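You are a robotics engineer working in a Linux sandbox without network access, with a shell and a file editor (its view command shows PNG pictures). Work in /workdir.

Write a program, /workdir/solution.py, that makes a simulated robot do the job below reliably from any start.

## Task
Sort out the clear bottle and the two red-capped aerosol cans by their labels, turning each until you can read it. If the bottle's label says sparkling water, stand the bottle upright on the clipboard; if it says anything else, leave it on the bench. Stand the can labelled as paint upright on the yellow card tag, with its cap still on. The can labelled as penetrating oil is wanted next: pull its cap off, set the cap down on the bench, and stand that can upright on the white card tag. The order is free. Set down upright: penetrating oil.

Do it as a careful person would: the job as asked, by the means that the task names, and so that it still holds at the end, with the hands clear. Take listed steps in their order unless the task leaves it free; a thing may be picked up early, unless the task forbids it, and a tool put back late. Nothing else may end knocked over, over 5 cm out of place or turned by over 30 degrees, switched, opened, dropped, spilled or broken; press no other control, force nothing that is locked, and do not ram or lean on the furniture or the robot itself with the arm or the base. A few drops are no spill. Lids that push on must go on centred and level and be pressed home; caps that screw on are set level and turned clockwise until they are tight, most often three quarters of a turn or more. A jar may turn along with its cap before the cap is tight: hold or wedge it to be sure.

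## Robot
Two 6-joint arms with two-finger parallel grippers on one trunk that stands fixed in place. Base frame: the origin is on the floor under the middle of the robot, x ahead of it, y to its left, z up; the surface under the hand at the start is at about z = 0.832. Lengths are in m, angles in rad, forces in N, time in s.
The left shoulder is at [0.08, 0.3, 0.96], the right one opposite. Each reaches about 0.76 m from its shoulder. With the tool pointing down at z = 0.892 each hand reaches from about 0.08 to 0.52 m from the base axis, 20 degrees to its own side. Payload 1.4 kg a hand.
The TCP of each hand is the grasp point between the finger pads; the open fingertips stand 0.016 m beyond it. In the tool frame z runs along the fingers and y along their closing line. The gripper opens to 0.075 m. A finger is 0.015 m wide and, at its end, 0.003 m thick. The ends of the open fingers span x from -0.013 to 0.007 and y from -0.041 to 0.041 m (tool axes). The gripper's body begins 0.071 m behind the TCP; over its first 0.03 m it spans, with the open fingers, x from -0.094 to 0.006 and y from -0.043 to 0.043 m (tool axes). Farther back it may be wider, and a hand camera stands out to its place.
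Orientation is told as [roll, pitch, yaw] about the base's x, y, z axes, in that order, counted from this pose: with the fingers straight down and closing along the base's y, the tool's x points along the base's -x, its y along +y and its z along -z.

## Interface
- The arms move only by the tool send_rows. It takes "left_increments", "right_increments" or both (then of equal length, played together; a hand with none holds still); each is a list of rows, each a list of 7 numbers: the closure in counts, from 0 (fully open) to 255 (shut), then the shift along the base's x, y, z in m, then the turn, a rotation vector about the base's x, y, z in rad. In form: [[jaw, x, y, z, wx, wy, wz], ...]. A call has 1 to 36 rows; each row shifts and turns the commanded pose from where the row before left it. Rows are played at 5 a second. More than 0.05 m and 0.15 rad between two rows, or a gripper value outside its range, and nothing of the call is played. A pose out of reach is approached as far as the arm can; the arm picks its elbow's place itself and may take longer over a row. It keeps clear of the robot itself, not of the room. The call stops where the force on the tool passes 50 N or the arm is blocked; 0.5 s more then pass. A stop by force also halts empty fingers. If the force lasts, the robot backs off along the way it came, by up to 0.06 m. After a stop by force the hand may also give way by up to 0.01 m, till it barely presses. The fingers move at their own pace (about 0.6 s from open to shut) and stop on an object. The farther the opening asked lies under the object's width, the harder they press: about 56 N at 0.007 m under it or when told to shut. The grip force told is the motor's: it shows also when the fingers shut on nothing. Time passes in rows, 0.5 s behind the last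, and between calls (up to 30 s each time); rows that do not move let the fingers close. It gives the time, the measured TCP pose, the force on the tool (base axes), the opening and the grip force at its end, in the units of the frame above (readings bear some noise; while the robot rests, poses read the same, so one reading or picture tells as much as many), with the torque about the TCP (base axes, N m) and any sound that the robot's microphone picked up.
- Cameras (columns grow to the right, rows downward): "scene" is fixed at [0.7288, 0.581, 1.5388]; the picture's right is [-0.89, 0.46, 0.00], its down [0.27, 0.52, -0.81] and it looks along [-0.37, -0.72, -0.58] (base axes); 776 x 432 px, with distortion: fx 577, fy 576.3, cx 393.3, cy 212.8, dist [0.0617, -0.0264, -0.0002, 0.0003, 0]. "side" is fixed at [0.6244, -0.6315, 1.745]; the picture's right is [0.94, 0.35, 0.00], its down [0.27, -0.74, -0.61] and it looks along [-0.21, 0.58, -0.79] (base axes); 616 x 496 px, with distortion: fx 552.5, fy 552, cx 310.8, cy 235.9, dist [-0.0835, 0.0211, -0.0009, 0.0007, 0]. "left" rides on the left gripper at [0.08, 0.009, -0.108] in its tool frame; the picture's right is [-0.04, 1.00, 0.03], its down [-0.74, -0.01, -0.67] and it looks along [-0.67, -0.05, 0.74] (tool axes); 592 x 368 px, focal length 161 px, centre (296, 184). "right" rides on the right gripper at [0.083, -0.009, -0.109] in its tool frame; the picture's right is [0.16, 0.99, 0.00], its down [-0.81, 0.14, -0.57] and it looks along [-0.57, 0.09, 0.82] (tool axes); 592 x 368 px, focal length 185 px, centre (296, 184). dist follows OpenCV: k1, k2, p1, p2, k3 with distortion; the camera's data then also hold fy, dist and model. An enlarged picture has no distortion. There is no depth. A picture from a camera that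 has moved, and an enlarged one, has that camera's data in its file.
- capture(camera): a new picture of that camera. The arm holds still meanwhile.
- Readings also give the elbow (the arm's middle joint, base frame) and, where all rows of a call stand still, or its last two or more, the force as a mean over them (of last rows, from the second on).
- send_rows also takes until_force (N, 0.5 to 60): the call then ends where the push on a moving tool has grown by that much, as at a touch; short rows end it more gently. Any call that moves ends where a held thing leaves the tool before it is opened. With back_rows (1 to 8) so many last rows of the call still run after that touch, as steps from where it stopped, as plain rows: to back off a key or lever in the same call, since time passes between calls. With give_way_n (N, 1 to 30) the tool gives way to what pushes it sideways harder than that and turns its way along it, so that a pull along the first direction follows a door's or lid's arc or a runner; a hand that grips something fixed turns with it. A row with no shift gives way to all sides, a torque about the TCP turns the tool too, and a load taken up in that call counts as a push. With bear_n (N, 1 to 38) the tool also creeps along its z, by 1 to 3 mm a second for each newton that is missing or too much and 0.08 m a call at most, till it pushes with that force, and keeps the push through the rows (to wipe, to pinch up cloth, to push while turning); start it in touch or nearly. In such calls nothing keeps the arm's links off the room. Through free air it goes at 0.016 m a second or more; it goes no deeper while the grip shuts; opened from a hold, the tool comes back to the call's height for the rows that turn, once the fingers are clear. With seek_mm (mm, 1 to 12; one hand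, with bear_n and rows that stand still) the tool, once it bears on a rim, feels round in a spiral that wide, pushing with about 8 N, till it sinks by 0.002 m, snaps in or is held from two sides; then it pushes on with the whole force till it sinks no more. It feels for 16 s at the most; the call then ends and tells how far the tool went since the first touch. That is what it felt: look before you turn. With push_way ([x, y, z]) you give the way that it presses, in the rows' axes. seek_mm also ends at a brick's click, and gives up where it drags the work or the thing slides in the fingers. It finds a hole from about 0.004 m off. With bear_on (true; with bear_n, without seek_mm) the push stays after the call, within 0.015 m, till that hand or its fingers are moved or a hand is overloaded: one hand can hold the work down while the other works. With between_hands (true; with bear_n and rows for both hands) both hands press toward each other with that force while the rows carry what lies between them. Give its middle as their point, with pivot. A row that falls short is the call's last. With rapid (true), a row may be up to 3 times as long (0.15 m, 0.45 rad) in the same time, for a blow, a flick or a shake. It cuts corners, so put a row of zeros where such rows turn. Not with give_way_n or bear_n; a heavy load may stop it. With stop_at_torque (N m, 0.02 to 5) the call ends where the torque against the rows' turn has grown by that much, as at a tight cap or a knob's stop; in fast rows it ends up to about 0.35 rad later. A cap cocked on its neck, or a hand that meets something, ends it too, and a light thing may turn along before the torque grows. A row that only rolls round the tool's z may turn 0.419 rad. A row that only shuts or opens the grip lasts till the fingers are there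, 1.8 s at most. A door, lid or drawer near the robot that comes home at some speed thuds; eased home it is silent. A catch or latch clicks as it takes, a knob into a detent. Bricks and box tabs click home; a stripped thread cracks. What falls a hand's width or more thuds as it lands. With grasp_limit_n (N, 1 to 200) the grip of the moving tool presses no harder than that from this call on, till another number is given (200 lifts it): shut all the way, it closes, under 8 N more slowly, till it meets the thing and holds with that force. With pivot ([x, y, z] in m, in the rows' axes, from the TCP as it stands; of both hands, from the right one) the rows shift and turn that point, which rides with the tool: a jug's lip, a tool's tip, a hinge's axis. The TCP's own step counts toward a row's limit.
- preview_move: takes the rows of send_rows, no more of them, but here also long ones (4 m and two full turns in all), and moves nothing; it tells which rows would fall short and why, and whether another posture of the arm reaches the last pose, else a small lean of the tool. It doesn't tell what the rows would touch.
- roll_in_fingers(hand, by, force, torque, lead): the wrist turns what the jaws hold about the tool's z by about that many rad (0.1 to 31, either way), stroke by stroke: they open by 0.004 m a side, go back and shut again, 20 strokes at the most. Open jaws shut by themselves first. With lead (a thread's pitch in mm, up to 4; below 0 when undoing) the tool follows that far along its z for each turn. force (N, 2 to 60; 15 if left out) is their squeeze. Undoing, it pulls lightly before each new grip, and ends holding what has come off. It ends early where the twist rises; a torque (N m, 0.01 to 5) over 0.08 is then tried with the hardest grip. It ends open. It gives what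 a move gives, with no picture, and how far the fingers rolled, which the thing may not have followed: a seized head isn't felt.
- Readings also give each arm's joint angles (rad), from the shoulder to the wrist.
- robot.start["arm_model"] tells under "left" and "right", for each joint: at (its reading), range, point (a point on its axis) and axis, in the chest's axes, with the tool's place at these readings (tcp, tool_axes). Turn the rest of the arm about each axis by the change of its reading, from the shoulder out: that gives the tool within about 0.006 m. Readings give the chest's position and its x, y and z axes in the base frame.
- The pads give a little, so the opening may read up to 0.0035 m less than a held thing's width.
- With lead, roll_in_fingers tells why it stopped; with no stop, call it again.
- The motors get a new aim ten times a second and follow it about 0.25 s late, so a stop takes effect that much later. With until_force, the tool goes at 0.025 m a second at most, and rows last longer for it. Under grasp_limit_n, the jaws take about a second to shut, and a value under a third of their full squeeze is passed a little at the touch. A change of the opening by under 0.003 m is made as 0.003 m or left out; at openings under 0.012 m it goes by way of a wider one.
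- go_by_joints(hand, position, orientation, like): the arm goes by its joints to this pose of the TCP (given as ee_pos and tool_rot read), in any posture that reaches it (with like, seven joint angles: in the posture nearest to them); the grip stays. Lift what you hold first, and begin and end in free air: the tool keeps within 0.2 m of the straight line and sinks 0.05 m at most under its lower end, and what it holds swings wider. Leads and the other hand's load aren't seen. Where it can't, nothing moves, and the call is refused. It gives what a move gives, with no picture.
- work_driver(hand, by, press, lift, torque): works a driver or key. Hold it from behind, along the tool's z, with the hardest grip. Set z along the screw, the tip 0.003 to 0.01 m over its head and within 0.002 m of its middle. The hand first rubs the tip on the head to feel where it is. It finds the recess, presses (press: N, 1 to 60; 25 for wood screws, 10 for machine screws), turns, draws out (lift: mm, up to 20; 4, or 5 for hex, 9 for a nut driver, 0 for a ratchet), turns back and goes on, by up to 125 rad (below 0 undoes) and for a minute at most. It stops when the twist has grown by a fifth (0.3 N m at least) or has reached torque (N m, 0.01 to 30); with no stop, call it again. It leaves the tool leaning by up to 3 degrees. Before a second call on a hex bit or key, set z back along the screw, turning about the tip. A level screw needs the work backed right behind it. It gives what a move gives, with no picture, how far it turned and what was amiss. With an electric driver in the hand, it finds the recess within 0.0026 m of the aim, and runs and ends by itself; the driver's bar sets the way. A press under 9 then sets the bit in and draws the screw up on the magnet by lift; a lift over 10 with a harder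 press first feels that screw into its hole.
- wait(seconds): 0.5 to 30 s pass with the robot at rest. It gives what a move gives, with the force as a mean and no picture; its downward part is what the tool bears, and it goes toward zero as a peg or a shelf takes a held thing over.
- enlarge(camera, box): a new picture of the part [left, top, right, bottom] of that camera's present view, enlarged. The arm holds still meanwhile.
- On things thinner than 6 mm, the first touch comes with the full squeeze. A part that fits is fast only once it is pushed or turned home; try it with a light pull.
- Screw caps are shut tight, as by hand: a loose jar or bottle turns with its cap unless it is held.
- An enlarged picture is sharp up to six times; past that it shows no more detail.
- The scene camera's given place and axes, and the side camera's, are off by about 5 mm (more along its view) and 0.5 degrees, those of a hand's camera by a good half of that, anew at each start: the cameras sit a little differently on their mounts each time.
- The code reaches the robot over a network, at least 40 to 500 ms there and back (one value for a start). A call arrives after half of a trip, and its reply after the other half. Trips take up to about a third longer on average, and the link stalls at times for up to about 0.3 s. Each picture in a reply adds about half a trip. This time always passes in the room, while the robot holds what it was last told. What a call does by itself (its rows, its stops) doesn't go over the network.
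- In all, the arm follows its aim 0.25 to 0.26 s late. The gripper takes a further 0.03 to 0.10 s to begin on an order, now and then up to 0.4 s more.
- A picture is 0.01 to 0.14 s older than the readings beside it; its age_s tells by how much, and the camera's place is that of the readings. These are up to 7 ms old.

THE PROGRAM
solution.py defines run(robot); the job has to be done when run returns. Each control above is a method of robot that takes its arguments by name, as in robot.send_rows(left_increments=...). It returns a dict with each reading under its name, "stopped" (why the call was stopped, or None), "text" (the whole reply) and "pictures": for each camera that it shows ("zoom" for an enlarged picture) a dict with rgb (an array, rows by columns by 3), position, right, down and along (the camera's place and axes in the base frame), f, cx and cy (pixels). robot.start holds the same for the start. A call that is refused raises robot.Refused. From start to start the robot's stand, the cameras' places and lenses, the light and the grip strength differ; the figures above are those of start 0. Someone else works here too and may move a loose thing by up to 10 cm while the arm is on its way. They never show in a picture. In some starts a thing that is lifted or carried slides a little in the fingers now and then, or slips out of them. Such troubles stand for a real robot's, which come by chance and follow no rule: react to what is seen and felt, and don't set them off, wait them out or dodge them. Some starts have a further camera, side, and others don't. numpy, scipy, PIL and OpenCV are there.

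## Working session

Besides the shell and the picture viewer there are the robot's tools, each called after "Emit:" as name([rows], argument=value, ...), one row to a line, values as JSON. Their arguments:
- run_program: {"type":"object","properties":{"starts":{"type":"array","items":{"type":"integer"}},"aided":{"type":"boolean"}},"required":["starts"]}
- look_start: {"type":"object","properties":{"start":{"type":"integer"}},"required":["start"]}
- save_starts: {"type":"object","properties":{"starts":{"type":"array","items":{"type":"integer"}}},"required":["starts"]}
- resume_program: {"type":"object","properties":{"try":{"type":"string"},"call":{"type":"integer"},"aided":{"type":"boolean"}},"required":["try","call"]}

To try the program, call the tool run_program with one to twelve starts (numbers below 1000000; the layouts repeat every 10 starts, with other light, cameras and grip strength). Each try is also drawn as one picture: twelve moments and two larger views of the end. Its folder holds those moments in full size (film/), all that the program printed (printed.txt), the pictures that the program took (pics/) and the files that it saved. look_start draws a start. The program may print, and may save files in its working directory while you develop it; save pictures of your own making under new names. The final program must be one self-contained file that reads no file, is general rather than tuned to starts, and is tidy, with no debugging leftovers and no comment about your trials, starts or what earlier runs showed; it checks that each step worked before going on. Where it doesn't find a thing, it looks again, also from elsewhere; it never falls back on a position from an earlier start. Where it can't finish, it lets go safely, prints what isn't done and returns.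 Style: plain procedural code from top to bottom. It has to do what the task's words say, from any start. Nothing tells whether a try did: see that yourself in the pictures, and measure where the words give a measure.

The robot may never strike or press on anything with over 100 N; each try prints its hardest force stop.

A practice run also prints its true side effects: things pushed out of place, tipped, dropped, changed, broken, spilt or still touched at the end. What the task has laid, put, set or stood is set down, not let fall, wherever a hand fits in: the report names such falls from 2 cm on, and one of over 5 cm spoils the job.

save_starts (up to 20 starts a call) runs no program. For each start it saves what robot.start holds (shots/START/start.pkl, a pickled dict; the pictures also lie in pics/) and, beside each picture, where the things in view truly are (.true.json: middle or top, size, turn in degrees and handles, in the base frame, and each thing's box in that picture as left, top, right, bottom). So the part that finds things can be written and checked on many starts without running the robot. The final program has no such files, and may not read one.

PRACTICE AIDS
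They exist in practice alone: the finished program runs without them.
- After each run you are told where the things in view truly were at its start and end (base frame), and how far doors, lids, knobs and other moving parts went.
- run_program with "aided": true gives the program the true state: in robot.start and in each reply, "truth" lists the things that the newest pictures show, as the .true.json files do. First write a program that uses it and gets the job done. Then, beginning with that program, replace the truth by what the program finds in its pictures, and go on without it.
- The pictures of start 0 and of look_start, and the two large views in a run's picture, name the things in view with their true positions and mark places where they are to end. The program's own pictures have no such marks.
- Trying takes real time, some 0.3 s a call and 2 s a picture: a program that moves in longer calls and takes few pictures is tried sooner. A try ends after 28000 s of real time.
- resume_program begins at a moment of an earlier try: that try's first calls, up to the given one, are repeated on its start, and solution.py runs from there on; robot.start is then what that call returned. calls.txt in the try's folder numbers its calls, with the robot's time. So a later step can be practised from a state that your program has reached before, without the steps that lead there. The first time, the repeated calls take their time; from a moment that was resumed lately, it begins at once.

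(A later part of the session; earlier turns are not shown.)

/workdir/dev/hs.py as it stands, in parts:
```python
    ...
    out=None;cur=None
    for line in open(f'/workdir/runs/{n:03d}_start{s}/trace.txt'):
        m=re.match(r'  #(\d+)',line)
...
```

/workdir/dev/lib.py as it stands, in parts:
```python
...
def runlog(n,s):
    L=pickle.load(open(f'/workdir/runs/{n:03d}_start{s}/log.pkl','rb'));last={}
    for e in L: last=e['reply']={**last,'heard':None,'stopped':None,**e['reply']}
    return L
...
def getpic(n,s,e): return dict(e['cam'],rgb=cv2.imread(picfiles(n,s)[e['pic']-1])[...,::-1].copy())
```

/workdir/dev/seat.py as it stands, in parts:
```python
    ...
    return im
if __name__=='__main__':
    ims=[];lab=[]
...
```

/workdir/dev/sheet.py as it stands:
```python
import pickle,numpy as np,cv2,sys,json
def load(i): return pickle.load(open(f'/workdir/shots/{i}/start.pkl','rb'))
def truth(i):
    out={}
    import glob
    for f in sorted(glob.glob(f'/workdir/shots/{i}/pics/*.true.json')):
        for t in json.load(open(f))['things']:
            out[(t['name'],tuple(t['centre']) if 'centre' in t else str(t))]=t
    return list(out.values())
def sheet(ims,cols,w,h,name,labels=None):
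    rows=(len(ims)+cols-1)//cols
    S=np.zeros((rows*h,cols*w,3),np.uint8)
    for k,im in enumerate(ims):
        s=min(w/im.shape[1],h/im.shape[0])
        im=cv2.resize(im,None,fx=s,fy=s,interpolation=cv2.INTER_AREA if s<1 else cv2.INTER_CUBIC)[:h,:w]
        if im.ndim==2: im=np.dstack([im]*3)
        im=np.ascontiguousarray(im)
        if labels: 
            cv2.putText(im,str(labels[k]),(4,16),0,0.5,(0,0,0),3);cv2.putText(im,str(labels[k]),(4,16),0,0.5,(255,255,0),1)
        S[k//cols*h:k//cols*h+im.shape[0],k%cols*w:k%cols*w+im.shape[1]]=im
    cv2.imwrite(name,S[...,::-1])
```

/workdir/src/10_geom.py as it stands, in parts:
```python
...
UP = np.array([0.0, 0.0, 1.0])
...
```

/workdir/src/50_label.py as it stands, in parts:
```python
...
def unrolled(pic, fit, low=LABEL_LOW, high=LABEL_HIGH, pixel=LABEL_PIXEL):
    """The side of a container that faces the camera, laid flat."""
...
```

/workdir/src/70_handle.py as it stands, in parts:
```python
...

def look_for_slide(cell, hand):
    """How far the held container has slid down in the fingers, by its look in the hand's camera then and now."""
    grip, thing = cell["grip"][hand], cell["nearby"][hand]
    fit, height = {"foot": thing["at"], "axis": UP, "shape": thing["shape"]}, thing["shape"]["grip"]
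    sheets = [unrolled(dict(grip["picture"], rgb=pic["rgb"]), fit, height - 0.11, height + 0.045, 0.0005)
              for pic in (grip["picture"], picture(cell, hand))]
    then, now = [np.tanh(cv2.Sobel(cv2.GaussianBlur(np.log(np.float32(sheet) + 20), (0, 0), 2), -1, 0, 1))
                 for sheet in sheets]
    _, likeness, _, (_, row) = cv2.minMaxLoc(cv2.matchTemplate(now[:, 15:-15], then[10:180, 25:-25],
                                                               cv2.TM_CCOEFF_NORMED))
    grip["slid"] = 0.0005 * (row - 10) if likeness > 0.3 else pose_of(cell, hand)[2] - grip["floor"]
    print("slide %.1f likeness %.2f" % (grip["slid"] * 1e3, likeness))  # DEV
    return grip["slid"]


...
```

```bash
cd /workdir && cat dev/mk.sh dev/trace.py dev/lib.py dev/x_short.py dev/ed.py; ls runs | tail -30
```

```text
#!/bin/bash
cd /workdir
if [ "$1" = final ]; then cat src/*.py | grep -v '# DEV$' > solution.py; else cat src/*.py $@ dev/trace.py > solution.py; fi
python3 -m py_compile solution.py && wc -l solution.py


import pickle, types, time
_run = run
globals().setdefault("HOOK",lambda *a:None)
def run(robot):
    LOG=[];out=open('trace.txt','w');say=print
    def note(*a):
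        s=' '.join(str(x) for x in a);out.write(s+'\n');out.flush()
        if s[:4] in('Trou','Not ','Only'): say(s[:110])
    globals()['print']=note
    np.set_printoptions(precision=4,suppress=True,linewidth=200)
    import sys
    n=[0,0];last={}
    def wrapped(name):
        def f(**k):
            r=getattr(robot,name)(**k);n[0]+=1
            st=[];fr=sys._getframe(1);cell=None
            while fr and fr.f_code.co_name!='run':
                if fr.f_code.co_name[0]!='<': st.append(fr.f_code.co_name)
                cell=fr.f_locals.get('cell',cell);fr=fr.f_back
            e=dict(n=n[0],name=name,args=k,stack=st,reply={a:b for a,b in r.items() if a not in('pictures',)})
            if cell: e['cell']=pickle.loads(pickle.dumps({a:b for a,b in cell.items() if a in('offset','trim','seat','things','places','bench','load')}));e['cell']['floor']={h:g and g['floor'] for h,g in cell['grip'].items()}
            if r.get('pictures'):
                n[1]+=1;e['pic']=n[1]
                for c,p in r['pictures'].items():
                    e['cam']={a:b for a,b in (corrected(cell,k['camera'],p) if cell else p).items() if a!='rgb'}
                note('  #%d'%n[0],name,k['camera'],'<'.join(st[1:5]))
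            elif name=='send_rows':
              for h in SIDE:
                if h+'_increments' not in k: continue
                cell['reply']=r;rows=np.array(k[h+'_increments']);p=pose_of(cell,h)
                note('  #%d'%n[0],'t%.0f'%r['clock'],h[0],'d%d,%d,%d'%tuple(np.rint(rows[:,1:4].sum(0)*1e3)),'p%.0f,%.0f,%.1f'%tuple((p[:3]-cell['bench']*UP)*1e3),'r%.0f,%.1f,%.1f'%(*np.degrees(p[3:]),np.degrees(tool(cell,h)[1][2,1])),'L%.1f'%cell['load'][h],'F%.0f,%.0f,%.0f'%tuple(r[h+'_contact_force']),'g%.1f'%(r[h+'_finger_gap']*1e3),'<'.join([s for s in st if s not in('play','move')][:2]),r['stopped'] or '',r.get('heard') or '','SHORT' if 'short' in r['text'] or 'reach' in r['text'] else '')
            LOG.append(e);return r
        return f
    start=robot.start
    if globals().get('NO_SIDE',lambda s:False)(start): start=dict(start,pictures={c:p for c,p in start['pictures'].items() if c!='side'});note('NO SIDE')
    proxy=types.SimpleNamespace(start=start,Refused=robot.Refused,**{k:wrapped(k) for k in('send_rows','capture','enlarge','wait','preview_move','go_by_joints')})
    try: _run(proxy)
    finally:
        note('cpu',time.process_time());pickle.dump(LOG,open('log.pkl','wb'))
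import glob,pickle,sys
from sheet import *
for f in sorted(glob.glob('/workdir/src/*.py')): exec(compile(open(f).read(),f,'exec'))
np.set_printoptions(precision=1,suppress=True,linewidth=200)
def runlog(n,s):
    L=pickle.load(open(f'/workdir/runs/{n:03d}_start{s}/log.pkl','rb'));last={}
    for e in L: last=e['reply']={**last,'heard':None,'stopped':None,**e['reply']}
    return L
def foot(s,name):
    t=[t for t in truth(s%10)+truth(s%10+10) if t['name']==name][0];return np.r_[t['centre'][:2],t['foot_top_z'][0]]
SH={'penetrating oil can':SHORT_CAN,'spray can':TALL_CAN,'water bottle':BOTTLE}
def tpose(r,h): return np.array(r[h+'_ee_pos']),Rotation.from_euler('xyz',r[h+'_tool_rot']).as_matrix()@FINGERS_DOWN
def drawfit(pic,shape,f,px=0.0006,hw=0.06):
    v=facing(pic,f['foot']+f['axis']*shape['height']/2,hw,0.14,px);im=np.clip(v['rgb'],0,255).astype(np.uint8).copy()
    R=turned(np.cross(UP,f['axis']));P,_=outline(shape,(pic['position']-f['foot'])@R)
    for u in project(v,f['foot']+P@R.T): cv2.circle(im,tuple(np.int32(u*16)),14,(0,255,0),-1,cv2.LINE_AA,4)
    return im
def joints(hand,pos,rot):
    along = rot[..., 2]
    wrist = pos - TCP_OFFSET * rot[..., 0] - HAND_LENGTH * along
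    az=bearing(wrist - mount(hand));out = ahead(az)
    across = np.cross(UP, out)
    sideways = np.sum(along * across, -1)
    link = unit(along - sideways[..., None] * across)
    knuckle = wrist - WRIST_LINK * link
    shoulder = mount(hand) + SHOULDER_OUT * out
    far, high = np.sum((knuckle - shoulder) * out, -1), knuckle[..., 2] - SHOULDER_Z
    span = np.hypot(far, high)
    bend = np.arccos(np.clip((span ** 2 - UPPER_ARM ** 2 - FOREARM ** 2) / (2 * UPPER_ARM * FOREARM), -1, 1))
    lean = np.arctan2(far, high) - np.arctan2(FOREARM * np.sin(bend), UPPER_ARM + FOREARM * np.cos(bend))
    nod = wrap(np.arctan2(np.sum(link * out, -1), link[..., 2]) - lean - bend - KINK)
    crown = np.cross(link, across)
    roll = np.arctan2(np.sum(crown * rot[..., 1], -1),-np.sum(crown * rot[..., 0], -1))
    return np.array([az,lean,bend+KINK,nod,np.arcsin(sideways),roll])
import functools,os
@functools.lru_cache(None)
def picfiles(n,s): return sorted([f for f in glob.glob(f'/workdir/runs/{n:03d}_start{s}/pics/*.png') if not os.path.basename(f).startswith('000_')],key=lambda f:int(os.path.basename(f).split('_')[0]))
def getpic(n,s,e): return dict(e['cam'],rgb=cv2.imread(picfiles(n,s)[e['pic']-1])[...,::-1].copy())

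_survey0=survey
def survey(cell,needed,every_camera=False):
    found=_survey0(cell,needed,every_camera)
    if any(t['name'] not in found for t in needed if 'shapes' in t): raise KeyboardInterrupt
    return found
_run0=run
def run(robot):
    try: _run0(robot)
    except KeyboardInterrupt: print('Only a test: cut short')
def sub(p,a,b):
    p='/workdir/'+p;s=open(p).read();assert s.count(a)==1,(p,a,s.count(a));open(p,'w').write(s.replace(a,b))
def func(p,name,new):
    import re
    p='/workdir/'+p;s=open(p).read();a=s.index('def %s('%name);m=re.search(r'\n\n\n(?=\S)',s[a:]);b=a+m.start() if m else len(s.rstrip('\n'))
    open(p,'w').write(s[:a]+new.strip('\n')+s[b:])
018_start1211
018_start1322
018_start1433
018_start1544
018_start1655
018_start1766
018_start1877
018_start1988
018_start2099
019_start76
019_start83
020_start1433
020_start81
020_start85
020_start87
020_start89
021_start82
021_start87
021_start90
022_start3100
022_start3211
022_start3322
022_start3433
022_start3544
022_start3655
022_start3766
022_start3877
022_start3988
022_start4099
023_start3655
```

```bash
cd /workdir && cmp solution.py dev/final_v2.py && echo same && grep -n "slide\|lift\|set_down\|let_go\|Trouble\|carry \|hover\|pop" runs/023_start3655/trace.txt | grep -v "capture\|enlarge" | cut -c1-150 | head -230
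```

```text
same
127:carry the bottle left 3 [[443.0, -43.0, -60.0], [440.0, -140.0, -60.0], [485.0, -250.0, -60.0]]
144:  #57 t101 l d6,-3,-199 p402,27,130.9 r-60,14.8,0.6 L0.0 F0,-0,2 g75.1 grasp<carry   
162:  #64 t108 l d17,-33,-22 p413,9,102.5 r-60,16.0,0.3 L0.0 F-3,2,1 g75.1 grasp<carry   
165:  #66 t110 l d11,-23,7 p428,-16,112.9 r-60,14.9,0.5 L0.0 F-4,5,0 g75.1 grasp<carry   
168:  #68 t113 l d16,-29,-3 p446,-46,111.9 r-60,15.1,-0.2 L0.0 F-4,2,0 g75.1 grasp<carry   
171:  #71 t119 l d4,-3,15 p446,-47,112.3 r-60,15.3,-0.5 L1.6 F-0,0,1 g58.1 bear<lift   
172:  #72 t120 l d2,-2,8 p446,-47,112.7 r-60,15.2,-0.5 L2.4 F2,-1,-1 g58.1 bear<lift   
173:  #73 t122 l d2,-1,8 p446,-47,112.8 r-60,15.2,-0.5 L3.2 F-1,2,-1 g58.1 bear<lift   
174:  #74 t123 l d2,-1,8 p446,-48,113.3 r-60,15.1,-0.5 L4.0 F-1,2,-4 g58.1 bear<lift   
175:  #75 t125 l d1,-1,8 p446,-49,113.9 r-60,15.0,-0.3 L4.8 F-1,1,-2 g58.1 bear<lift   
176:  #76 t127 l d1,-1,8 p447,-49,116.5 r-60,14.4,-0.0 L5.6 F-4,2,-4 g58.1 bear<lift   
177:  #77 t128 l d1,-1,8 p448,-51,121.6 r-60,13.2,0.4 L6.4 F-4,2,-7 g58.1 bear<lift   
178:  #78 t130 l d-2,4,18 p446,-47,138.0 r-60,15.2,-0.1 L6.4 F2,-2,-5 g58.1 lift<carry   
180:slide 0.0 likeness 0.97
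183:slide 0.0 likeness 0.93
186:slide 0.0 likeness 0.93
189:slide 0.0 likeness 0.92
192:slide 0.0 likeness 0.90
195:slide 0.0 likeness 0.84
200:hover [[-2.0, 6.0, 0.0], [-4.0, -6.0, 0.0]]
202:  #93 t150 l d-8,10,-88 p486,-256,117.8 r-60,16.3,-0.4 L0.0 F-10,11,4 g58.1 bear<set_down   
203:  #94 t152 l d-1,2,-9 p489,-258,118.5 r-60,16.1,-0.4 L-0.7 F3,-4,5 g58.1 bear<set_down   
204:  #95 t153 l d2,-3,13 p489,-258,119.3 r-60,15.7,-0.3 L0.3 F4,-4,5 g58.1 bear<set_down   
205:  #96 t155 l d0,0,0 p486,-256,108.7 r-60,17.2,-0.5 L0.3 F-2,2,2 g75.1 set_jaws<let_go   
206:  #97 t158 l d-40,70,20 p441,-184,94.9 r-60,21.4,-0.9 L0.0 F3,-5,-0 g75.1 let_go<carry   
225:carry one can left 3 [[496.0, 146.0, 0.0], [540.0, 60.0, 0.0], [601.0, 5.0, 0.0]]
242:  #111 t184 l d2,-2,-202 p413,142,128.7 r-0,15.2,0.0 L0.0 F-0,0,4 g75.1 grasp<carry   
259:  #118 t191 l d37,-3,-10 p437,148,111.2 r-0,16.0,1.2 L0.0 F-5,3,0 g75.1 grasp<carry   
262:  #120 t193 l d27,0,6 p464,145,120.3 r0,15.1,-0.4 L0.0 F-6,3,-0 g75.1 grasp<carry   
265:  #122 t196 l d35,1,-3 p499,145,120.4 r0,15.1,-0.7 L0.0 F-5,1,-0 g75.1 grasp<carry   
268:  #125 t200 l d5,-2,14 p500,145,121.2 r0,15.3,-0.5 L1.6 F-3,1,-2 g64.3 bear<lift   
269:  #126 t202 l d2,-1,7 p501,145,121.4 r0,15.2,-0.5 L2.4 F-3,0,1 g64.3 bear<lift   
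270:  #127 t203 l d2,-1,7 p501,145,124.1 r0,14.5,-0.8 L3.2 F-1,1,-2 g64.3 bear<lift   
271:  #128 t204 l d2,-1,7 p504,145,128.5 r0,13.7,-1.1 L4.0 F0,-1,-2 g64.3 bear<lift   
272:  #129 t206 l d-5,1,20 p501,145,146.0 r0,15.4,-0.1 L4.0 F-0,0,-5 g64.3 lift<carry   
274:slide 0.0 likeness 0.96
277:slide 0.0 likeness 0.96
280:slide 47.3 likeness 0.29
281:  #135 t214 l d-9,4,-38 p527,79,166.2 r1,13.7,-1.2 L0.0 F-3,2,6 g63.2 bear<set_down   
282:  #136 t215 l d-2,1,-6 p527,79,165.8 r1,13.7,-1.1 L-0.7 F-3,2,7 g63.2 bear<set_down   
283:  #137 t216 l d3,-1,9 p528,79,166.6 r1,13.3,-1.0 L0.3 F-3,1,6 g63.0 bear<set_down   
284:  #138 t218 l d0,0,0 p524,79,142.9 r0,17.1,1.1 L0.3 F0,0,1 g75.1 set_jaws<let_go   
285:  #139 t221 l d-81,0,20 p442,78,148.7 r-1,18.5,0.8 L0.0 F5,-3,-1 g75.1 let_go<carry   
303:carry one can left 2 [[516.0, 82.0, -30.0], [560.0, 40.0, -30.0], [601.0, 5.0, -30.0]]
319:  #153 t246 l d3,-3,-205 p446,121,126.2 r-30,14.7,-0.1 L0.0 F-0,1,4 g75.1 grasp<carry   
336:  #160 t254 l d29,-20,-12 p465,113,110.9 r-30,16.8,0.7 L0.0 F-3,2,1 g75.1 grasp<carry   
339:  #162 t256 l d24,-17,7 p489,98,120.2 r-30,15.0,-0.3 L0.0 F-3,3,-0 g75.1 grasp<carry   
342:  #164 t258 l d29,-16,-3 p518,81,121.8 r-30,14.5,-0.0 L0.0 F-5,3,0 g75.1 grasp<carry   
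345:  #167 t263 l d5,-2,16 p520,81,122.5 r-30,14.6,-0.1 L1.6 F-3,0,2 g64.1 bear<lift   
346:  #168 t264 l d2,-1,8 p519,80,123.3 r-30,14.5,-0.1 L2.4 F-1,2,-1 g64.1 bear<lift   
347:  #169 t265 l d2,-1,8 p521,79,126.0 r-30,13.9,-0.1 L3.2 F-1,1,-1 g64.1 bear<lift   
348:  #170 t267 l d2,-1,9 p522,78,129.7 r-30,13.1,-0.0 L4.0 F3,-0,-3 g64.1 bear<lift   
349:  #171 t268 l d-4,3,21 p519,80,148.3 r-30,14.3,-0.0 L4.0 F-0,0,-8 g64.1 lift<carry   
351:slide 0.0 likeness 0.98
354:slide 0.0 likeness 0.97
357:slide 0.0 likeness 0.95
362:hover [[-3.0, 1.0, 0.0], [-3.0, -2.0, 0.0]]
364:  #180 t279 l d0,0,-9 p602,1,126.0 r-30,15.7,-0.2 L4.0 F4,-2,0 g64.1 set_down<let_go   
365:  #181 t280 l d-10,6,-49 p602,2,123.6 r-30,15.8,-0.1 L0.0 F-2,0,4 g64.1 bear<set_down   
366:  #182 t282 l d-2,1,-8 p602,0,123.5 r-30,15.6,-0.2 L-0.7 F-1,-0,4 g64.1 bear<set_down   
367:  #183 t283 l d3,-2,12 p602,0,123.7 r-30,15.6,-0.2 L0.3 F-9,5,2 g64.1 bear<set_down   
368:  #184 t285 l d0,0,0 p601,2,110.9 r-30,17.5,-0.2 L0.3 F-2,0,1 g75.1 set_jaws<let_go   
369:  #185 t288 l d-71,42,20 p528,44,110.6 r-30,20.3,-0.3 L0.0 F1,-2,0 g75.1 let_go<carry   
386:carry the other can left 5 [[468.0, 299.0, -30.0], [420.0, 200.0, -40.0], [366.0, 126.0, -60.0]]
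401:  #199 t309 l d5,3,-213 p396,345,113.6 r-30,15.5,0.6 L0.0 F-1,-0,4 g75.1 grasp<carry   
417:  #206 t316 l d29,-25,-10 p417,324,99.2 r-30,15.5,-0.7 L0.0 F-4,-0,1 g75.1 grasp<carry   
420:  #208 t319 l d24,-11,5 p443,316,107.2 r-30,15.0,0.1 L0.0 F-2,-1,-2 g75.1 grasp<carry   
423:  #210 t321 l d26,-18,-3 p468,298,99.9 r-30,16.0,-0.4 L0.0 F-4,0,0 g75.1 grasp<carry   
426:  #213 t326 l d5,0,11 p469,298,100.8 r-30,15.8,-0.3 L1.6 F-1,-0,-3 g64.6 bear<lift   
427:  #214 t327 l d2,0,5 p469,298,101.2 r-30,15.8,-0.3 L2.4 F-1,0,-3 g64.6 bear<lift   
428:  #215 t329 l d2,0,5 p474,300,109.3 r-30,14.4,0.6 L3.2 F1,-0,1 g64.3 bear<lift   
429:  #216 t331 l d-5,-2,19 p474,297,138.1 r-30,14.0,1.7 L3.2 F2,2,-2 g63.5 lift<carry  pop 
431:slide 0.5 likeness 0.42
434:slide 0.5 likeness 0.40
437:slide 0.5 likeness 0.40
440:slide 0.5 likeness 0.42
443:slide 0.5 likeness 0.41
446:slide 0.5 likeness 0.41
451:hover [[21.0, 23.0, 0.0], [-1.0, -30.0, 0.0]]
453:  #231 t349 l d0,0,-31 p384,110,128.6 r-64,7.4,2.3 L3.2 F-4,2,21 g63.4 set_down<let_go   
454:  #232 t351 l d0,0,-25 p393,104,125.7 r-66,4.1,2.6 L3.2 F-6,1,28 g63.5 set_down<let_go   
455:  #233 t352 l d0,0,-22 p406,101,125.1 r-66,0.8,4.4 L3.2 F-8,-0,36 g63.4 set_down<let_go   
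456:  #234 t354 l d0,0,-21 p421,99,123.8 r-66,-1.5,4.6 L3.2 F-11,-2,42 g63.4 set_down<let_go   
457:  #235 t356 l d-6,1,-22 p431,97,138.2 r-65,-4.9,6.3 L-0.7 F-4,1,3 g63.0 bear<set_down stopped in row 5 (left hand): the arm was blocked (hand on s
458:Trouble: stopped in row 5 (left hand): the arm was blocked (hand on something outside); the commanded pose is now the measured one
459:  #237 t359 l d0,0,-34 p446,94,135.7 r-64,-7.0,3.3 L0.0 F-1,-0,22 g62.8 set_down<let_go   
460:  #238 t360 l d0,0,-31 p450,95,134.5 r-64,-7.1,2.2 L0.0 F1,-2,25 g62.8 set_down<let_go   SHORT
461:  #239 t362 l d0,0,-30 p451,94,133.9 r-64,-7.1,1.5 L0.0 F-1,-1,26 g62.8 set_down<let_go   SHORT
462:  #240 t363 l d0,0,-29 p454,94,130.1 r-64,-6.9,1.1 L0.0 F-2,-1,30 g62.8 set_down<let_go   SHORT
463:  #241 t364 l d-1,0,-4 p454,94,128.0 r-64,-6.8,0.8 L-0.7 F-1,-2,30 g62.8 bear<set_down   
464:  #242 t366 l d-1,0,-4 p456,93,129.6 r-64,-6.9,0.9 L-1.4 F1,-0,27 g62.8 bear<set_down   
465:  #243 t367 l d1,0,6 p456,93,132.1 r-64,-7.1,1.2 L-0.4 F-0,-2,28 g62.8 bear<set_down   
466:  #244 t368 l d0,0,0 p452,94,112.0 r-64,-5.2,-0.6 L-0.4 F1,-0,-1 g74.9 set_jaws<let_go stopped in row 1 (left hand): the force on the tool passed 
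467:Trouble in letting go: stopped in row 1 (left hand): the force on the tool passed its limit at 82 N (the readings are from after the stop); the co
468:  #246 t371 l d-1,0,-4 p452,94,111.1 r-64,-5.0,-0.6 L-0.7 F0,-0,-1 g74.9 bear<set_down   
469:  #247 t372 l d2,0,6 p453,95,110.8 r-64,-4.6,-0.4 L0.3 F-1,0,2 g74.9 bear<set_down   
470:  #248 t374 l d-37,77,20 p443,116,115.9 r-64,-4.2,-0.2 L0.0 F4,-1,-2 g74.9 let_go<attempt   SHORT
487:carry the other can right 2 [[442.0, 106.0, 70.0], [380.0, 60.0, 70.0], [324.0, 39.0, 70.0]]
502:  #262 t397 r d2,2,-210 p417,30,121.4 r70,15.0,-0.4 L0.0 F2,1,2 g75.1 grasp<carry   
518:  #269 t403 r d3,26,-8 p421,51,103.0 r70,15.5,0.4 L0.0 F0,-2,3 g75.1 grasp<carry   
521:  #271 t406 r d10,27,1 p429,73,103.8 r70,15.2,-0.6 L0.0 F-3,-2,0 g75.1 grasp<carry   
524:  #273 t408 r d14,34,0 p446,108,104.6 r70,15.2,-0.4 L0.0 F-2,-3,0 g75.1 grasp<carry   
527:  #276 t412 r d4,3,16 p446,110,106.3 r70,15.4,-0.3 L1.6 F-2,-1,-4 g64.4 bear<lift   
528:  #277 t414 r d2,2,8 p446,110,106.2 r70,15.4,-0.3 L2.4 F-2,-3,-2 g64.4 bear<lift   
529:  #278 t415 r d1,1,8 p446,111,108.0 r70,14.9,-0.6 L3.2 F-1,-2,-3 g64.4 bear<lift   
530:  #279 t417 r d1,1,8 p447,112,111.4 r70,14.2,-1.0 L4.0 F-1,-2,-3 g64.4 bear<lift   
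531:  #280 t418 r d1,1,9 p448,113,115.5 r70,13.3,-1.5 L4.8 F1,0,-2 g64.4 bear<lift   
532:  #281 t420 r d-3,-4,17 p445,111,133.6 r71,14.5,-0.5 L4.8 F0,1,-6 g64.4 lift<carry   
534:slide 0.0 likeness 0.98
537:slide 48.5 likeness 0.35
538:  #285 t425 r d-7,-7,-49 p410,86,154.8 r70,12.2,-1.3 L0.0 F-2,-2,4 g63.7 bear<set_down   
539:  #286 t427 r d-1,-1,-7 p410,86,154.5 r70,12.4,-1.3 L-0.7 F-2,-3,4 g63.7 bear<set_down   
540:  #287 t428 r d2,2,10 p410,86,154.8 r70,12.3,-1.2 L0.3 F-1,-1,4 g63.7 bear<set_down   
541:  #288 t430 r d0,0,0 p405,81,131.3 r70,16.4,1.0 L0.3 F0,-1,2 g74.9 set_jaws<let_go   
542:  #289 t432 r d-27,-73,20 p374,10,136.4 r70,18.6,1.7 L0.0 F4,3,1 g74.9 let_go<carry   
573:carry the other can right 2 [[405.0, 84.0, 70.0], [360.0, 40.0, 70.0], [313.0, 32.0, 70.0]]
588:  #308 t458 r d-2,7,-213 p378,5,120.7 r70,14.8,-0.5 L0.0 F-0,0,2 g74.9 grasp<carry   
604:  #315 t465 r d5,30,-6 p382,29,98.4 r70,16.1,0.8 L0.0 F-1,-1,-0 g74.9 grasp<carry   
607:  #317 t467 r d13,25,6 p397,55,109.6 r70,14.7,-0.8 L0.0 F-2,-3,0 g74.9 grasp<carry   
610:  #319 t470 r d10,30,-6 p405,86,103.7 r70,15.4,-0.6 L0.0 F-3,-4,1 g74.9 grasp<carry   
613:  #322 t474 r d4,4,15 p406,87,104.4 r70,15.3,-0.6 L1.6 F-1,-2,-0 g64.8 bear<lift   
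614:  #323 t475 r d2,2,8 p406,87,104.7 r70,15.2,-0.6 L2.4 F-2,-2,-2 g64.8 bear<lift   
615:  #324 t476 r d1,2,8 p407,87,106.8 r70,14.8,-0.9 L3.2 F-2,-3,-3 g64.8 bear<lift   
616:  #325 t478 r d1,1,8 p408,89,111.9 r70,13.8,-1.5 L4.0 F-0,-1,-3 g64.8 bear<lift   
617:  #326 t479 r d-3,-3,20 p408,92,143.6 r70,13.1,-1.2 L4.0 F0,-1,-4 g65.5 lift<carry   
619:slide 36.0 likeness 0.45
620:  #328 t482 r d-7,-7,-40 p409,91,142.2 r70,13.4,-0.6 L0.0 F-3,-2,2 g63.7 bear<set_down   
621:  #329 t483 r d-1,-2,-7 p410,91,142.2 r70,13.6,-0.5 L-0.7 F-3,-2,1 g63.7 bear<set_down   
622:  #330 t485 r d2,2,10 p409,92,142.4 r70,13.6,-0.6 L0.3 F-4,-2,2 g63.7 bear<set_down   
623:  #331 t487 r d0,0,0 p407,90,133.9 r70,15.3,0.4 L0.3 F-1,-2,2 g74.7 set_jaws<let_go   
624:  #332 t489 r d-28,-78,20 p379,13,142.0 r70,16.8,1.3 L0.0 F2,3,-1 g74.7 let_go<carry   
655:carry the other can right 2 [[405.0, 86.0, 70.0], [360.0, 40.0, 70.0], [312.0, 32.0, 70.0]]
670:  #351 t514 r d5,6,-210 p378,11,123.6 r71,14.8,-0.4 L0.0 F-0,-1,-0 g74.7 grasp<carry   
686:  #358 t521 r d5,26,-10 p384,32,98.2 r70,16.2,0.9 L0.0 F-2,-3,2 g74.7 grasp<carry   
689:  #360 t523 r d10,25,6 p394,55,103.9 r70,14.9,-0.6 L0.0 F-2,-2,0 g74.7 grasp<carry   
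692:  #362 t526 r d12,32,0 p407,88,104.6 r70,15.1,-0.6 L0.0 F-5,-6,0 g74.7 grasp<carry   
695:  #365 t530 r d4,4,15 p408,89,105.2 r70,15.2,-0.5 L1.6 F-2,-2,-4 g64.4 bear<lift   
696:  #366 t532 r d2,2,8 p408,89,105.4 r70,15.3,-0.5 L2.4 F-2,-2,-3 g64.4 bear<lift   
697:  #367 t533 r d1,2,8 p408,89,106.4 r70,15.1,-0.6 L3.2 F-1,-1,-3 g64.4 bear<lift   
698:  #368 t534 r d1,1,8 p410,91,111.0 r70,14.3,-1.1 L4.0 F-2,-2,-2 g64.4 bear<lift   
699:  #369 t536 r d1,1,8 p412,93,118.6 r70,12.6,-2.0 L4.8 F-1,-2,-3 g64.4 bear<lift   
700:  #370 t537 r d-4,-4,13 p409,89,129.7 r70,15.2,-0.2 L4.8 F-3,-1,-5 g64.4 lift<carry   
702:slide 0.0 likeness 0.97
705:slide 0.0 likeness 0.97
708:slide 0.0 likeness 0.97
713:hover [[-2.0, -2.0, 0.0]]
715:  #379 t548 r d0,0,-10 p311,33,107.9 r70,14.7,-0.0 L4.8 F-1,-3,0 g64.4 set_down<let_go   
716:  #380 t550 r d-9,-10,-42 p311,33,104.6 r70,15.0,0.1 L0.0 F-2,-1,4 g64.4 bear<set_down   
717:  #381 t551 r d-2,-2,-6 p310,33,104.5 r70,15.0,0.1 L-0.7 F-1,-2,4 g64.4 bear<set_down   
718:  #382 t553 r d2,3,8 p311,34,104.3 r70,14.9,-0.1 L0.3 F-1,-1,6 g64.4 bear<set_down   
719:  #383 t554 r d0,0,0 p308,31,89.7 r70,17.7,1.2 L0.3 F0,-0,2 g74.5 set_jaws<let_go   
720:  #384 t557 r d-28,-75,20 p281,-45,108.5 r70,18.2,0.2 L0.0 F4,4,-2 g74.5 let_go<carry   
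834:  #438 t627 l d1,-3,6 p314,33,166.2 r-101,43.0,1.8 L6.0 F1,-1,0 g65.3 bear<pull_apart  pop 
835:  #438 t627 r d-4,-4,-10 p311,30,96.7 r80,12.7,0.4 L-6.0 F1,-2,6 g65.3 bear<pull_apart  pop 
841:  #444 t640 l d0,0,-24 p492,155,31.0 r-70,45.7,0.2 L0.0 F-1,-1,1 g64.1 set_down<let_go   
842:  #445 t641 l d-2,1,-3 p490,155,27.4 r-70,45.9,-0.1 L-0.7 F-1,0,2 g64.1 bear<set_down   
843:  #446 t642 l d-2,1,-3 p488,156,24.2 r-70,46.3,-0.4 L-1.4 F-2,1,2 g64.1 bear<set_down   
844:  #447 t644 l d-2,1,-3 p487,157,21.9 r-70,46.7,-0.7 L-2.1 F-1,0,1 g64.1 bear<set_down   
845:  #448 t645 l d-2,1,-3 p487,157,21.7 r-70,46.8,-0.7 L-2.8 F-1,0,2 g64.1 bear<set_down   
846:  #449 t646 l d3,-2,4 p488,157,21.9 r-70,46.8,-0.9 L-1.8 F-4,0,1 g64.1 bear<set_down   
847:  #450 t648 l d0,0,0 p488,157,22.2 r-70,46.8,-0.7 L-1.8 F-1,-0,1 g75.1 set_jaws<let_go   
848:  #451 t651 l d-29,79,20 p459,237,33.2 r-69,47.7,-1.0 L0.0 F5,0,-2 g75.1 let_go<put_cap   
851:  #454 t659 r d15,14,42 p312,31,98.5 r80,12.4,0.0 L0.0 F-2,-3,-1 g65.3 bear<set_down   
852:  #455 t661 r d-1,-1,-5 p312,31,98.4 r80,12.4,0.0 L-0.7 F1,-1,1 g65.3 bear<set_down   
853:  #456 t662 r d2,2,7 p312,31,98.6 r80,12.4,0.0 L0.3 F-0,-1,-0 g65.3 bear<set_down   
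854:  #457 t664 r d0,0,0 p312,31,98.6 r80,12.4,0.0 L0.3 F-1,-1,-1 g75.1 set_jaws<let_go   
855:  #458 t667 r d-15,-84,20 p298,-48,121.6 r80,11.8,-0.3 L0.0 F2,2,-2 g75.1 let_go<uncap   
```

```bash
cd /workdir && sed -n 1,70p src/20_fit.py; sed -n 1,30p src/50_label.py
```

```text
# ---------------------------------------------------------------- fitting outlines to pictures
# A shape has walls (radius, z, radius, z), rings (radius, z; the last is its top), a coloured patch (radius, z, z),
# the score from which a fit is sure, and the height (m) and force (N) at which it is gripped.

def can_shape(seam, height):
    """An aerosol can whose cap reaches from seam to height; under "bare" and "cap" are the two parts alone."""
    body, base, cap = (0.0323, 0.008, 0.0323, seam - 0.012), (0.0323, 0.005), height - seam
    bare = {"radius": 0.033, "height": seam + 0.032, "colour": "red", "patch": (0.0323, seam, height), "sure": 0.42,
            "walls": [body], "rings": [base, (0.0323, seam - 0.003), (0.0165, seam + 0.019), (0.0075, seam + 0.032)],
            "capped": False, "grip": 0.8 * seam, "squeeze": 50}
    loose_cap = dict(bare, capped=True, height=cap, patch=(0.0323, 0, cap), squeeze=30,
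                     walls=[(0.0324, 0.004, 0.032, cap - 0.006)], rings=[(0.0325, 0), (0.0315, cap - 0.002)])
    return dict(bare, capped=True, bare=bare, cap=loose_cap, height=height,
                walls=[body, (0.0324, seam + 0.004, 0.032, height - 0.006)],
                rings=[base, (0.0325, seam), (0.0315, height - 0.002)])


SHORT_CAN, TALL_CAN = can_shape(0.130, 0.175), can_shape(0.147, 0.198)
BOTTLE = {"radius": 0.032, "height": 0.216, "colour": "yellow", "patch": (0.0155, 0.200, 0.216), "sure": 0.38,
          "walls": [(0.031, 0.014, 0.031, 0.060), (0.032, 0.066, 0.032, 0.111), (0.0157, 0.203, 0.0157, 0.213)],
          "rings": [(0.028, 0.002), (0.032, 0.0645), (0.032, 0.113), (0.0157, 0.199), (0.015, 0.2155)],
          "capped": True, "grip": 0.11, "squeeze": 20}
FLASK = {"radius": 0.045, "height": 0.265, "colour": "blue", "patch": (0.038, 0.01, 0.18), "sure": 0.3,
         "walls": [(0.038, 0.012, 0.038, 0.175), (0.036, 0.195, 0.034, 0.255)],
         "rings": [(0.038, 0.008), (0.037, 0.187), (0.032, 0.263)], "capped": True}


def sample(image, uv):
    """The image's values at pixel positions, zero outside it."""
    flat = np.asarray(uv, np.float32).reshape(-1, 2)
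    padded = np.resize(flat, (-(-len(flat) // 1024), 1024, 2))
    values = cv2.remap(image, padded, None, cv2.INTER_LINEAR)
    return values.reshape(-1, *image.shape[2:])[:len(flat)].reshape(*np.shape(uv)[:-1], *image.shape[2:])


def inside(pic, uv, border=1):
    height, width = pic["rgb"].shape[:2]
    return np.all((uv >= border) & (uv <= np.array([width, height]) - 1 - border), -1)


def ramp(x, low, high):
    return np.clip((x - low) / (high - low), 0, 1)


def colour_map(rgb, colour):
    """How surely each pixel has that colour, from 0 to 1."""
    r, g, b = np.moveaxis(rgb.astype(np.float32) + 4, -1, 0)
    if colour == "red":
        return ramp(1 - g / r, 0.5, 0.66) * ramp(1 - b / r, 0.25, 0.4) * ramp(r, 40, 70)
    if colour == "yellow":
        return ramp(1 - b / g, 0.3, 0.48) * ramp(g / r, 0.6, 0.72) * ramp(r / g, 0.7, 0.85) * ramp(g, 70, 120)
    return ramp(1 - r / b, 0.2, 0.4) * ramp(1 - g / b, 0.1, 0.22) * ramp(b, 35, 60)


def facing(pic, centre, half_width, half_height, pixel, eye=None):
    """The picture redrawn upright on the plane through centre that faces the eye, at a given pixel size (m)."""
    eye = pic["position"] if eye is None else eye
    along = unit(centre - eye)
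    right = unit(np.cross(along, UP))
    down = np.cross(along, right)
    cols, rows = int(half_width / pixel), int(half_height / pixel)
    u, v = np.meshgrid(np.arange(-cols, cols + 1), np.arange(-rows, rows + 1))
    uv = project(pic, centre + pixel * (u[..., None] * right + v[..., None] * down))
    shrink = np.linalg.norm(uv[rows, cols + 1] - uv[rows, cols])
    rgb = cv2.GaussianBlur(pic["rgb"].astype(np.float32), (0, 0), max(0.4 * shrink, 0.3))
    return {"rgb": cv2.remap(rgb, uv.astype(np.float32), None, cv2.INTER_LINEAR, borderMode=cv2.BORDER_REPLICATE),
            "valid": inside(pic, uv).astype(np.float32), "position": eye, "right": right, "down": down,
            "along": along, "f": np.linalg.norm(centre - eye) / pixel, "cx": cols + 0.5, "cy": rows + 0.5}


# ---------------------------------------------------------------- reading labels

LABEL_LOW, LABEL_HIGH, LABEL_PIXEL = 0.055, 0.128, 0.0002


def unrolled(pic, fit, low=LABEL_LOW, high=LABEL_HIGH, pixel=LABEL_PIXEL):
    """The side of a container that faces the camera, laid flat."""
    rot, radius = turned(np.cross(UP, fit["axis"])), fit["shape"]["radius"]
    angle = bearing((pic["position"] - fit["foot"]) @ rot) + np.arange(-1.25, 1.25, pixel / radius)
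    points = radius * ahead(angle) + np.arange(high, low, -pixel)[:, None, None] * UP
    return cv2.remap(pic["rgb"], np.float32(project(pic, fit["foot"] + points @ rot.T)), None, cv2.INTER_CUBIC,
                     borderMode=cv2.BORDER_REPLICATE)


def letter_shape(letter, stroke, narrowing):
    """A letter drawn light on dark, with capitals 14 pixels high."""
    canvas = np.zeros((220, 200), np.uint8)
    cv2.putText(canvas, letter, (30, 140), cv2.FONT_HERSHEY_SIMPLEX, 4, 255, 2)
    canvas = cv2.resize(canvas, None, fx=narrowing, fy=1, interpolation=cv2.INTER_AREA)
    canvas = cv2.dilate(np.float32(canvas > 0), cv2.getStructuringElement(cv2.MORPH_ELLIPSE, (stroke, stroke)))
    inked = np.flatnonzero(canvas.any(0))
    canvas = canvas[42 - stroke // 2:(168 if letter.islower() else 154) + stroke // 2, inked[0] - 10:inked[-1] + 11]
    scale = 14 / (86 + stroke)
    return cv2.GaussianBlur(cv2.resize(canvas, None, fx=scale, fy=scale, interpolation=cv2.INTER_AREA), (0, 0), 0.8)


def word_score(sheet, word):
    """How well the word's letters, one after the other, match some line of print on the sheet; 1 at the most."""
```

```bash
cd /workdir && cat > dev/sl.py <<'E'
import glob,re,numpy as np
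rows=[]
for f in sorted(glob.glob('/workdir/runs/0*/trace.txt')):
    if int(f.split('/')[-2][:3])<9: continue
    name=None
    for l in open(f):
        if l.startswith('carry '): name=l[6:16];k=0
        m=re.search(r' p(-?\d+),(-?\d+),(-?[\d.]+) .* F(-?\d+),(-?\d+),(-?\d+) g([\d.]+) (\S+)',l)
        if m:
            z,fz,g,st=float(m[3]),int(m[6]),float(m[7]),m[8]
            if st=='set_jaws<grasp': z0,g0=z,g
        m=re.match(r'slide (-?[\d.]+) likeness ([\d.]+)',l)
        if m: rows.append((f.split('/')[-2],name,k,float(m[1]),float(m[2]),round(g-g0,1),round(z-z0-28,1),fz,g0));k+=1
a=np.array([r[3:] for r in rows]);print(len(a))
ok=(np.abs(a[:,0])<=1)&(a[:,1]>0.5)
for nm,sel in (('bottle',a[:,5]<62),('can',a[:,5]>=62)):
    s=a[ok&sel];print(nm,len(s))
    for j,n in ((1,'like'),(2,'dgap'),(3,'dz'),(4,'fz')): print('  ',n,np.percentile(s[:,j],[0,1,5,50,95,99,100]).round(2))
for r,o in zip(rows,ok):
    if not o or abs(r[5])>0.45 or r[4]<0.62: print(r)
E
python3 dev/sl.py | cut -c1-120 | head -110
```

```text
1191
bottle 555
   like [0.61 0.64 0.69 0.93 0.98 0.99 0.99]
   dgap [-0.8 -0.6 -0.4 -0.1  0.   0.   0. ]
   dz [-15.   -10.64  -5.53   0.7    7.93  12.2   13.8 ]
   fz [-11.  -9.  -8.  -5.  -3.  -2.  -1.]
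can 587
   like [0.53 0.66 0.76 0.93 0.98 0.99 0.99]
   dgap [-0.8 -0.8 -0.3  0.   0.   0.   0. ]
   dz [-13.9  -13.03  -5.67   1.2   12.84  18.71  31.4 ]
   fz [-14.   -12.14 -10.    -4.    -2.    -1.     1.  ]
('009_start51', 'one can le', 0, 59.1, 0.23, -1.8, 31.1, -1, 64.2)
('009_start51', 'the other ', 6, -1.5, 0.62, -0.5, 0.9, -3, 64.2)
('010_start52', 'one can ri', 5, 2.0, 0.75, -0.3, -1.3, -3, 63.6)
('016_start70', 'the bottle', 4, 0.0, 0.92, -0.6, 0.0, -4, 57.8)
('016_start70', 'the bottle', 5, 0.0, 0.91, -0.6, 2.6, -4, 57.8)
('016_start70', 'the bottle', 6, 0.0, 0.88, -0.6, 3.4, -4, 57.8)
('016_start70', 'the bottle', 7, 0.0, 0.87, -0.6, 2.7, -5, 57.8)
('016_start70', 'the bottle', 8, 0.0, 0.87, -0.6, -7.0, -3, 57.8)
('016_start70', 'the bottle', 9, 0.0, 0.85, -0.6, -3.5, -3, 57.8)
('016_start70', 'the bottle', 10, 0.0, 0.87, -0.6, 0.4, -4, 57.8)
('016_start70', 'the bottle', 11, 0.0, 0.86, -0.6, 1.2, -4, 57.8)
('016_start70', 'the bottle', 12, 0.0, 0.88, -0.6, -1.1, -3, 57.8)
('016_start70', 'the bottle', 13, 0.0, 0.91, -0.6, -0.4, -4, 57.8)
('016_start70', 'the bottle', 14, 0.0, 0.92, -0.6, 4.7, -2, 57.8)
('016_start71', 'the bottle', 3, 0.5, 0.8, -0.5, 4.0, -4, 57.2)
('016_start71', 'the bottle', 4, 0.5, 0.81, -0.8, -7.3, -4, 57.2)
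('016_start71', 'the bottle', 5, 0.5, 0.76, -0.8, 2.6, -5, 57.2)
('016_start71', 'the bottle', 6, 0.5, 0.72, -0.8, -2.8, -5, 57.2)
('016_start71', 'one can le', 0, -1.0, 0.84, -0.5, 1.4, -6, 64.2)
('016_start71', 'one can le', 1, -1.0, 0.84, -0.5, 10.8, -1, 64.2)
('016_start71', 'one can le', 2, -1.0, 0.82, -0.5, -0.1, -3, 64.2)
('016_start71', 'one can le', 3, -1.0, 0.8, -0.5, 2.6, -2, 64.2)
('016_start71', 'one can le', 4, -1.0, 0.8, -0.5, 2.6, -3, 64.2)
('016_start71', 'the other ', 0, 1.0, 0.6, -0.5, -8.3, -6, 64.2)
('016_start71', 'the other ', 1, 1.0, 0.59, -0.5, 7.5, -3, 64.2)
('016_start71', 'the other ', 2, 1.0, 0.58, -0.5, 0.4, -4, 64.2)
('016_start71', 'the other ', 3, 1.0, 0.57, -0.5, 1.0, -4, 64.2)
('016_start71', 'the other ', 4, 0.5, 0.56, -0.5, 1.3, -4, 64.2)
('016_start71', 'the other ', 5, 0.5, 0.53, -0.5, 0.1, -3, 64.2)
('016_start72', 'the bottle', 1, 3.0, 0.73, -0.6, 6.4, -5, 57.7)
('016_start72', 'the bottle', 2, 3.0, 0.7, -0.6, 6.6, -7, 57.7)
('016_start72', 'the bottle', 3, 3.0, 0.69, -0.6, 5.3, -4, 57.7)
('016_start72', 'the bottle', 4, 3.0, 0.7, -0.6, -6.8, -6, 57.7)
('016_start72', 'the bottle', 5, 3.0, 0.7, -0.6, 2.4, -2, 57.7)
('016_start72', 'the bottle', 6, 3.0, 0.7, -0.6, 2.1, -2, 57.7)
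('016_start72', 'one can ri', 0, 16.0, 0.68, 0.6, -8.2, -4, 64.1)
('016_start74', 'the bottle', 14, 7.0, 0.53, -0.3, 2.7, -5, 57.4)
('016_start74', 'the bottle', 15, 7.0, 0.58, -0.3, 9.8, -6, 57.4)
('016_start74', 'the bottle', 16, 6.5, 0.61, -0.3, 2.9, -5, 57.4)
('017_start84', 'the bottle', 4, 0.0, 0.82, -0.5, 0.7, -4, 56.8)
('017_start84', 'the bottle', 5, 0.0, 0.82, -0.5, 2.7, -4, 56.8)
('017_start84', 'the bottle', 6, 0.0, 0.81, -0.5, -0.6, -3, 56.8)
('017_start84', 'the bottle', 7, 0.0, 0.74, -0.5, 1.1, -4, 56.8)
('017_start84', 'the bottle', 8, 0.0, 0.7, -0.5, -2.3, -4, 56.8)
('017_start84', 'the bottle', 9, 0.0, 0.66, -0.5, 0.7, -5, 56.8)
('017_start84', 'the bottle', 10, 0.0, 0.68, -0.5, 0.9, -5, 56.8)
('017_start84', 'the bottle', 11, 0.0, 0.68, -0.5, 3.9, -5, 56.8)
('017_start84', 'the bottle', 12, 0.0, 0.7, -0.5, 7.6, -5, 56.8)
('017_start84', 'the bottle', 13, 0.0, 0.75, -0.5, 1.1, -3, 56.8)
('017_start84', 'the bottle', 14, 0.0, 0.8, -0.5, 6.3, -5, 56.8)
('017_start86', 'the bottle', 7, 0.0, 0.61, 0.0, -2.9, -5, 55.8)
('017_start86', 'the bottle', 8, 0.0, 0.61, 0.0, 2.2, -5, 55.8)
('017_start88', 'the other ', 1, 0.0, 0.7, -0.8, 5.2, -3, 64.4)
('017_start88', 'the other ', 2, 0.0, 0.68, -0.8, -2.3, -2, 64.4)
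('017_start88', 'the other ', 3, 0.0, 0.69, -0.8, 0.6, -2, 64.4)
('017_start88', 'the other ', 4, 0.0, 0.69, -0.8, -2.0, -4, 64.4)
('017_start88', 'the other ', 5, 0.0, 0.67, -0.8, -3.9, -2, 64.4)
('020_start87', 'the other ', 2, -2.0, 0.73, -0.2, 0.7, -2, 63.8)
('020_start87', 'the other ', 3, -2.0, 0.73, -0.2, -3.5, 1, 63.8)
('020_start87', 'the other ', 4, -2.0, 0.66, -0.2, -3.2, -2, 63.8)
('020_start87', 'the other ', 5, -2.0, 0.64, -0.2, -0.9, 0, 63.8)
('020_start89', 'the bottle', 3, 2.0, 0.69, -0.4, 1.1, -5, 58.5)
('020_start89', 'the bottle', 4, 2.0, 0.67, -0.4, 5.2, -2, 58.5)
('020_start89', 'the bottle', 5, 2.0, 0.64, -0.4, -0.5, -4, 58.5)
('020_start89', 'the other ', 3, 0.0, 0.84, -0.5, -2.2, -6, 64.5)
('020_start89', 'the other ', 4, 0.5, 0.73, -0.5, 3.0, -5, 64.5)
('020_start89', 'the other ', 5, 0.5, 0.68, -0.5, 0.3, -3, 64.5)
('021_start87', 'the other ', 2, -1.5, 0.77, -0.2, -1.1, 0, 64.0)
('021_start87', 'the other ', 3, -1.5, 0.72, -0.2, -2.1, -4, 64.0)
('021_start87', 'the other ', 5, -1.5, 0.67, -0.2, -0.3, -1, 64.0)
('021_start90', 'the bottle', 0, 2.0, 0.76, -0.7, 2.6, -7, 59.2)
('021_start90', 'the bottle', 1, 2.0, 0.74, -0.7, 6.1, -4, 59.2)
('021_start90', 'the bottle', 2, 2.0, 0.72, -0.7, 2.7, -6, 59.2)
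('021_start90', 'the bottle', 3, 2.0, 0.72, -0.7, 0.0, -4, 59.2)
('021_start90', 'the bottle', 4, 2.0, 0.72, -0.7, 2.6, -5, 59.2)
('021_start90', 'the bottle', 5, 2.0, 0.73, -0.7, 2.7, -4, 59.2)
('021_start90', 'the bottle', 6, 3.0, 0.65, -1.5, 4.8, -4, 59.2)
('021_start90', 'the bottle', 7, 2.5, 0.63, -1.5, 6.5, -4, 59.2)
('021_start90', 'the bottle', 8, 2.5, 0.61, -1.5, 7.0, -5, 59.2)
('021_start90', 'the bottle', 9, 2.5, 0.64, -1.5, -6.3, -4, 59.2)
('021_start90', 'the bottle', 10, 5.0, 0.49, -1.5, 3.7, -5, 59.2)
('021_start90', 'the bottle', 11, 5.0, 0.5, -1.5, 5.0, -5, 59.2)
('021_start90', 'the bottle', 12, 5.0, 0.51, -1.5, 5.3, -4, 59.2)
('021_start90', 'the bottle', 13, 5.0, 0.54, -1.5, 4.0, -4, 59.2)
('021_start90', 'the bottle', 14, 5.0, 0.55, -1.5, 6.6, -6, 59.2)
('021_start90', 'the other ', 3, -0.5, 0.72, -0.8, -0.0, -4, 64.4)
('021_start90', 'the other ', 4, -0.5, 0.71, -0.8, 2.1, -4, 64.4)
('021_start90', 'the bottle', 0, 45.0, 0.38, 1.5, 12.4, -4, 57.7)
('021_start90', 'the bottle', 0, 17.5, 0.56, 0.0, -7.5, -4, 57.7)
('023_start3655', 'one can le', 2, 47.3, 0.29, -1.1, 19.3, 1, 64.3)
('023_start3655', 'the other ', 0, 0.5, 0.42, -1.1, 9.8, -2, 64.6)
('023_start3655', 'the other ', 1, 0.5, 0.4, -1.1, 8.5, -2, 64.6)
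('023_start3655', 'the other ', 2, 0.5, 0.4, -1.1, 7.3, 2, 64.6)
('023_start3655', 'the other ', 3, 0.5, 0.42, -1.1, 7.2, 2, 64.6)
('023_start3655', 'the other ', 4, 0.5, 0.41, -1.1, 6.8, 4, 64.6)
('023_start3655', 'the other ', 5, 0.5, 0.41, -1.1, 6.6, 7, 64.6)
('023_start3655', 'the other ', 1, 48.5, 0.35, -0.7, 24.3, 0, 64.4)
('023_start3655', 'the other ', 0, 36.0, 0.45, 0.7, 11.7, -4, 64.8)
```

```bash
cd /workdir/dev && cat sheet.py && cat > sl2.py <<'E'
from lib import *
import re
def pairs(n,s):
    L=runlog(n,s);out=[];then=None
    names=[l for l in open(f'/workdir/runs/{n:03d}_start{s}/trace.txt') if l.startswith('carry ') or 'lift<carry' in l and 'capture' in l]
    who=[];cur=None
    for l in names:
        if l.startswith('carry '): cur=re.match(r'carry (.*?) (left|right) ',l)[1]
        else: who.append(cur)
    for e in L:
        if e['name']!='capture': continue
        if e['stack'][1]=='lift':
            then=e;nm=who.pop(0);thing=next(t for t in e['cell']['things'] if t['name']==nm)
        if e['stack'][1]=='look_for_slide':
            a,b=getpic(n,s,then),getpic(n,s,e);h=thing['shape']['grip']
            fit={'foot':thing['at'],'axis':UP,'shape':thing['shape']}
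            out.append((n,s,e['n'],nm,thing['shape']['height'],[unrolled(dict(a,rgb=p['rgb']),fit,h-0.11,h+0.045,0.0005) for p in(a,b)]))
    return out
if __name__=='__main__':
    allp=[]
    for f in sorted(glob.glob('/workdir/runs/0*/log.pkl')):
        d=f.split('/')[-2];n,s=int(d[:3]),int(re.search(r'start(\d+)',d)[1])
        if n>=9:
            try: allp+=pairs(n,s)
            except Exception as x: print(d,repr(x))
    pickle.dump(allp,open('sl.pkl','wb'));print(len(allp))
E
python3 sl2.py
```

```text
import pickle,numpy as np,cv2,sys,json
def load(i): return pickle.load(open(f'/workdir/shots/{i}/start.pkl','rb'))
def truth(i):
    out={}
    import glob
    for f in sorted(glob.glob(f'/workdir/shots/{i}/pics/*.true.json')):
        for t in json.load(open(f))['things']:
            out[(t['name'],tuple(t['centre']) if 'centre' in t else str(t))]=t
    return list(out.values())
def sheet(ims,cols,w,h,name,labels=None):
    rows=(len(ims)+cols-1)//cols
    S=np.zeros((rows*h,cols*w,3),np.uint8)
    for k,im in enumerate(ims):
        s=min(w/im.shape[1],h/im.shape[0])
        im=cv2.resize(im,None,fx=s,fy=s,interpolation=cv2.INTER_AREA if s<1 else cv2.INTER_CUBIC)[:h,:w]
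        if im.ndim==2: im=np.dstack([im]*3)
        im=np.ascontiguousarray(im)
        if labels: 
            cv2.putText(im,str(labels[k]),(4,16),0,0.5,(0,0,0),3);cv2.putText(im,str(labels[k]),(4,16),0,0.5,(255,255,0),1)
        S[k//cols*h:k//cols*h+im.shape[0],k%cols*w:k%cols*w+im.shape[1]]=im
    cv2.imwrite(name,S[...,::-1])
1191
```

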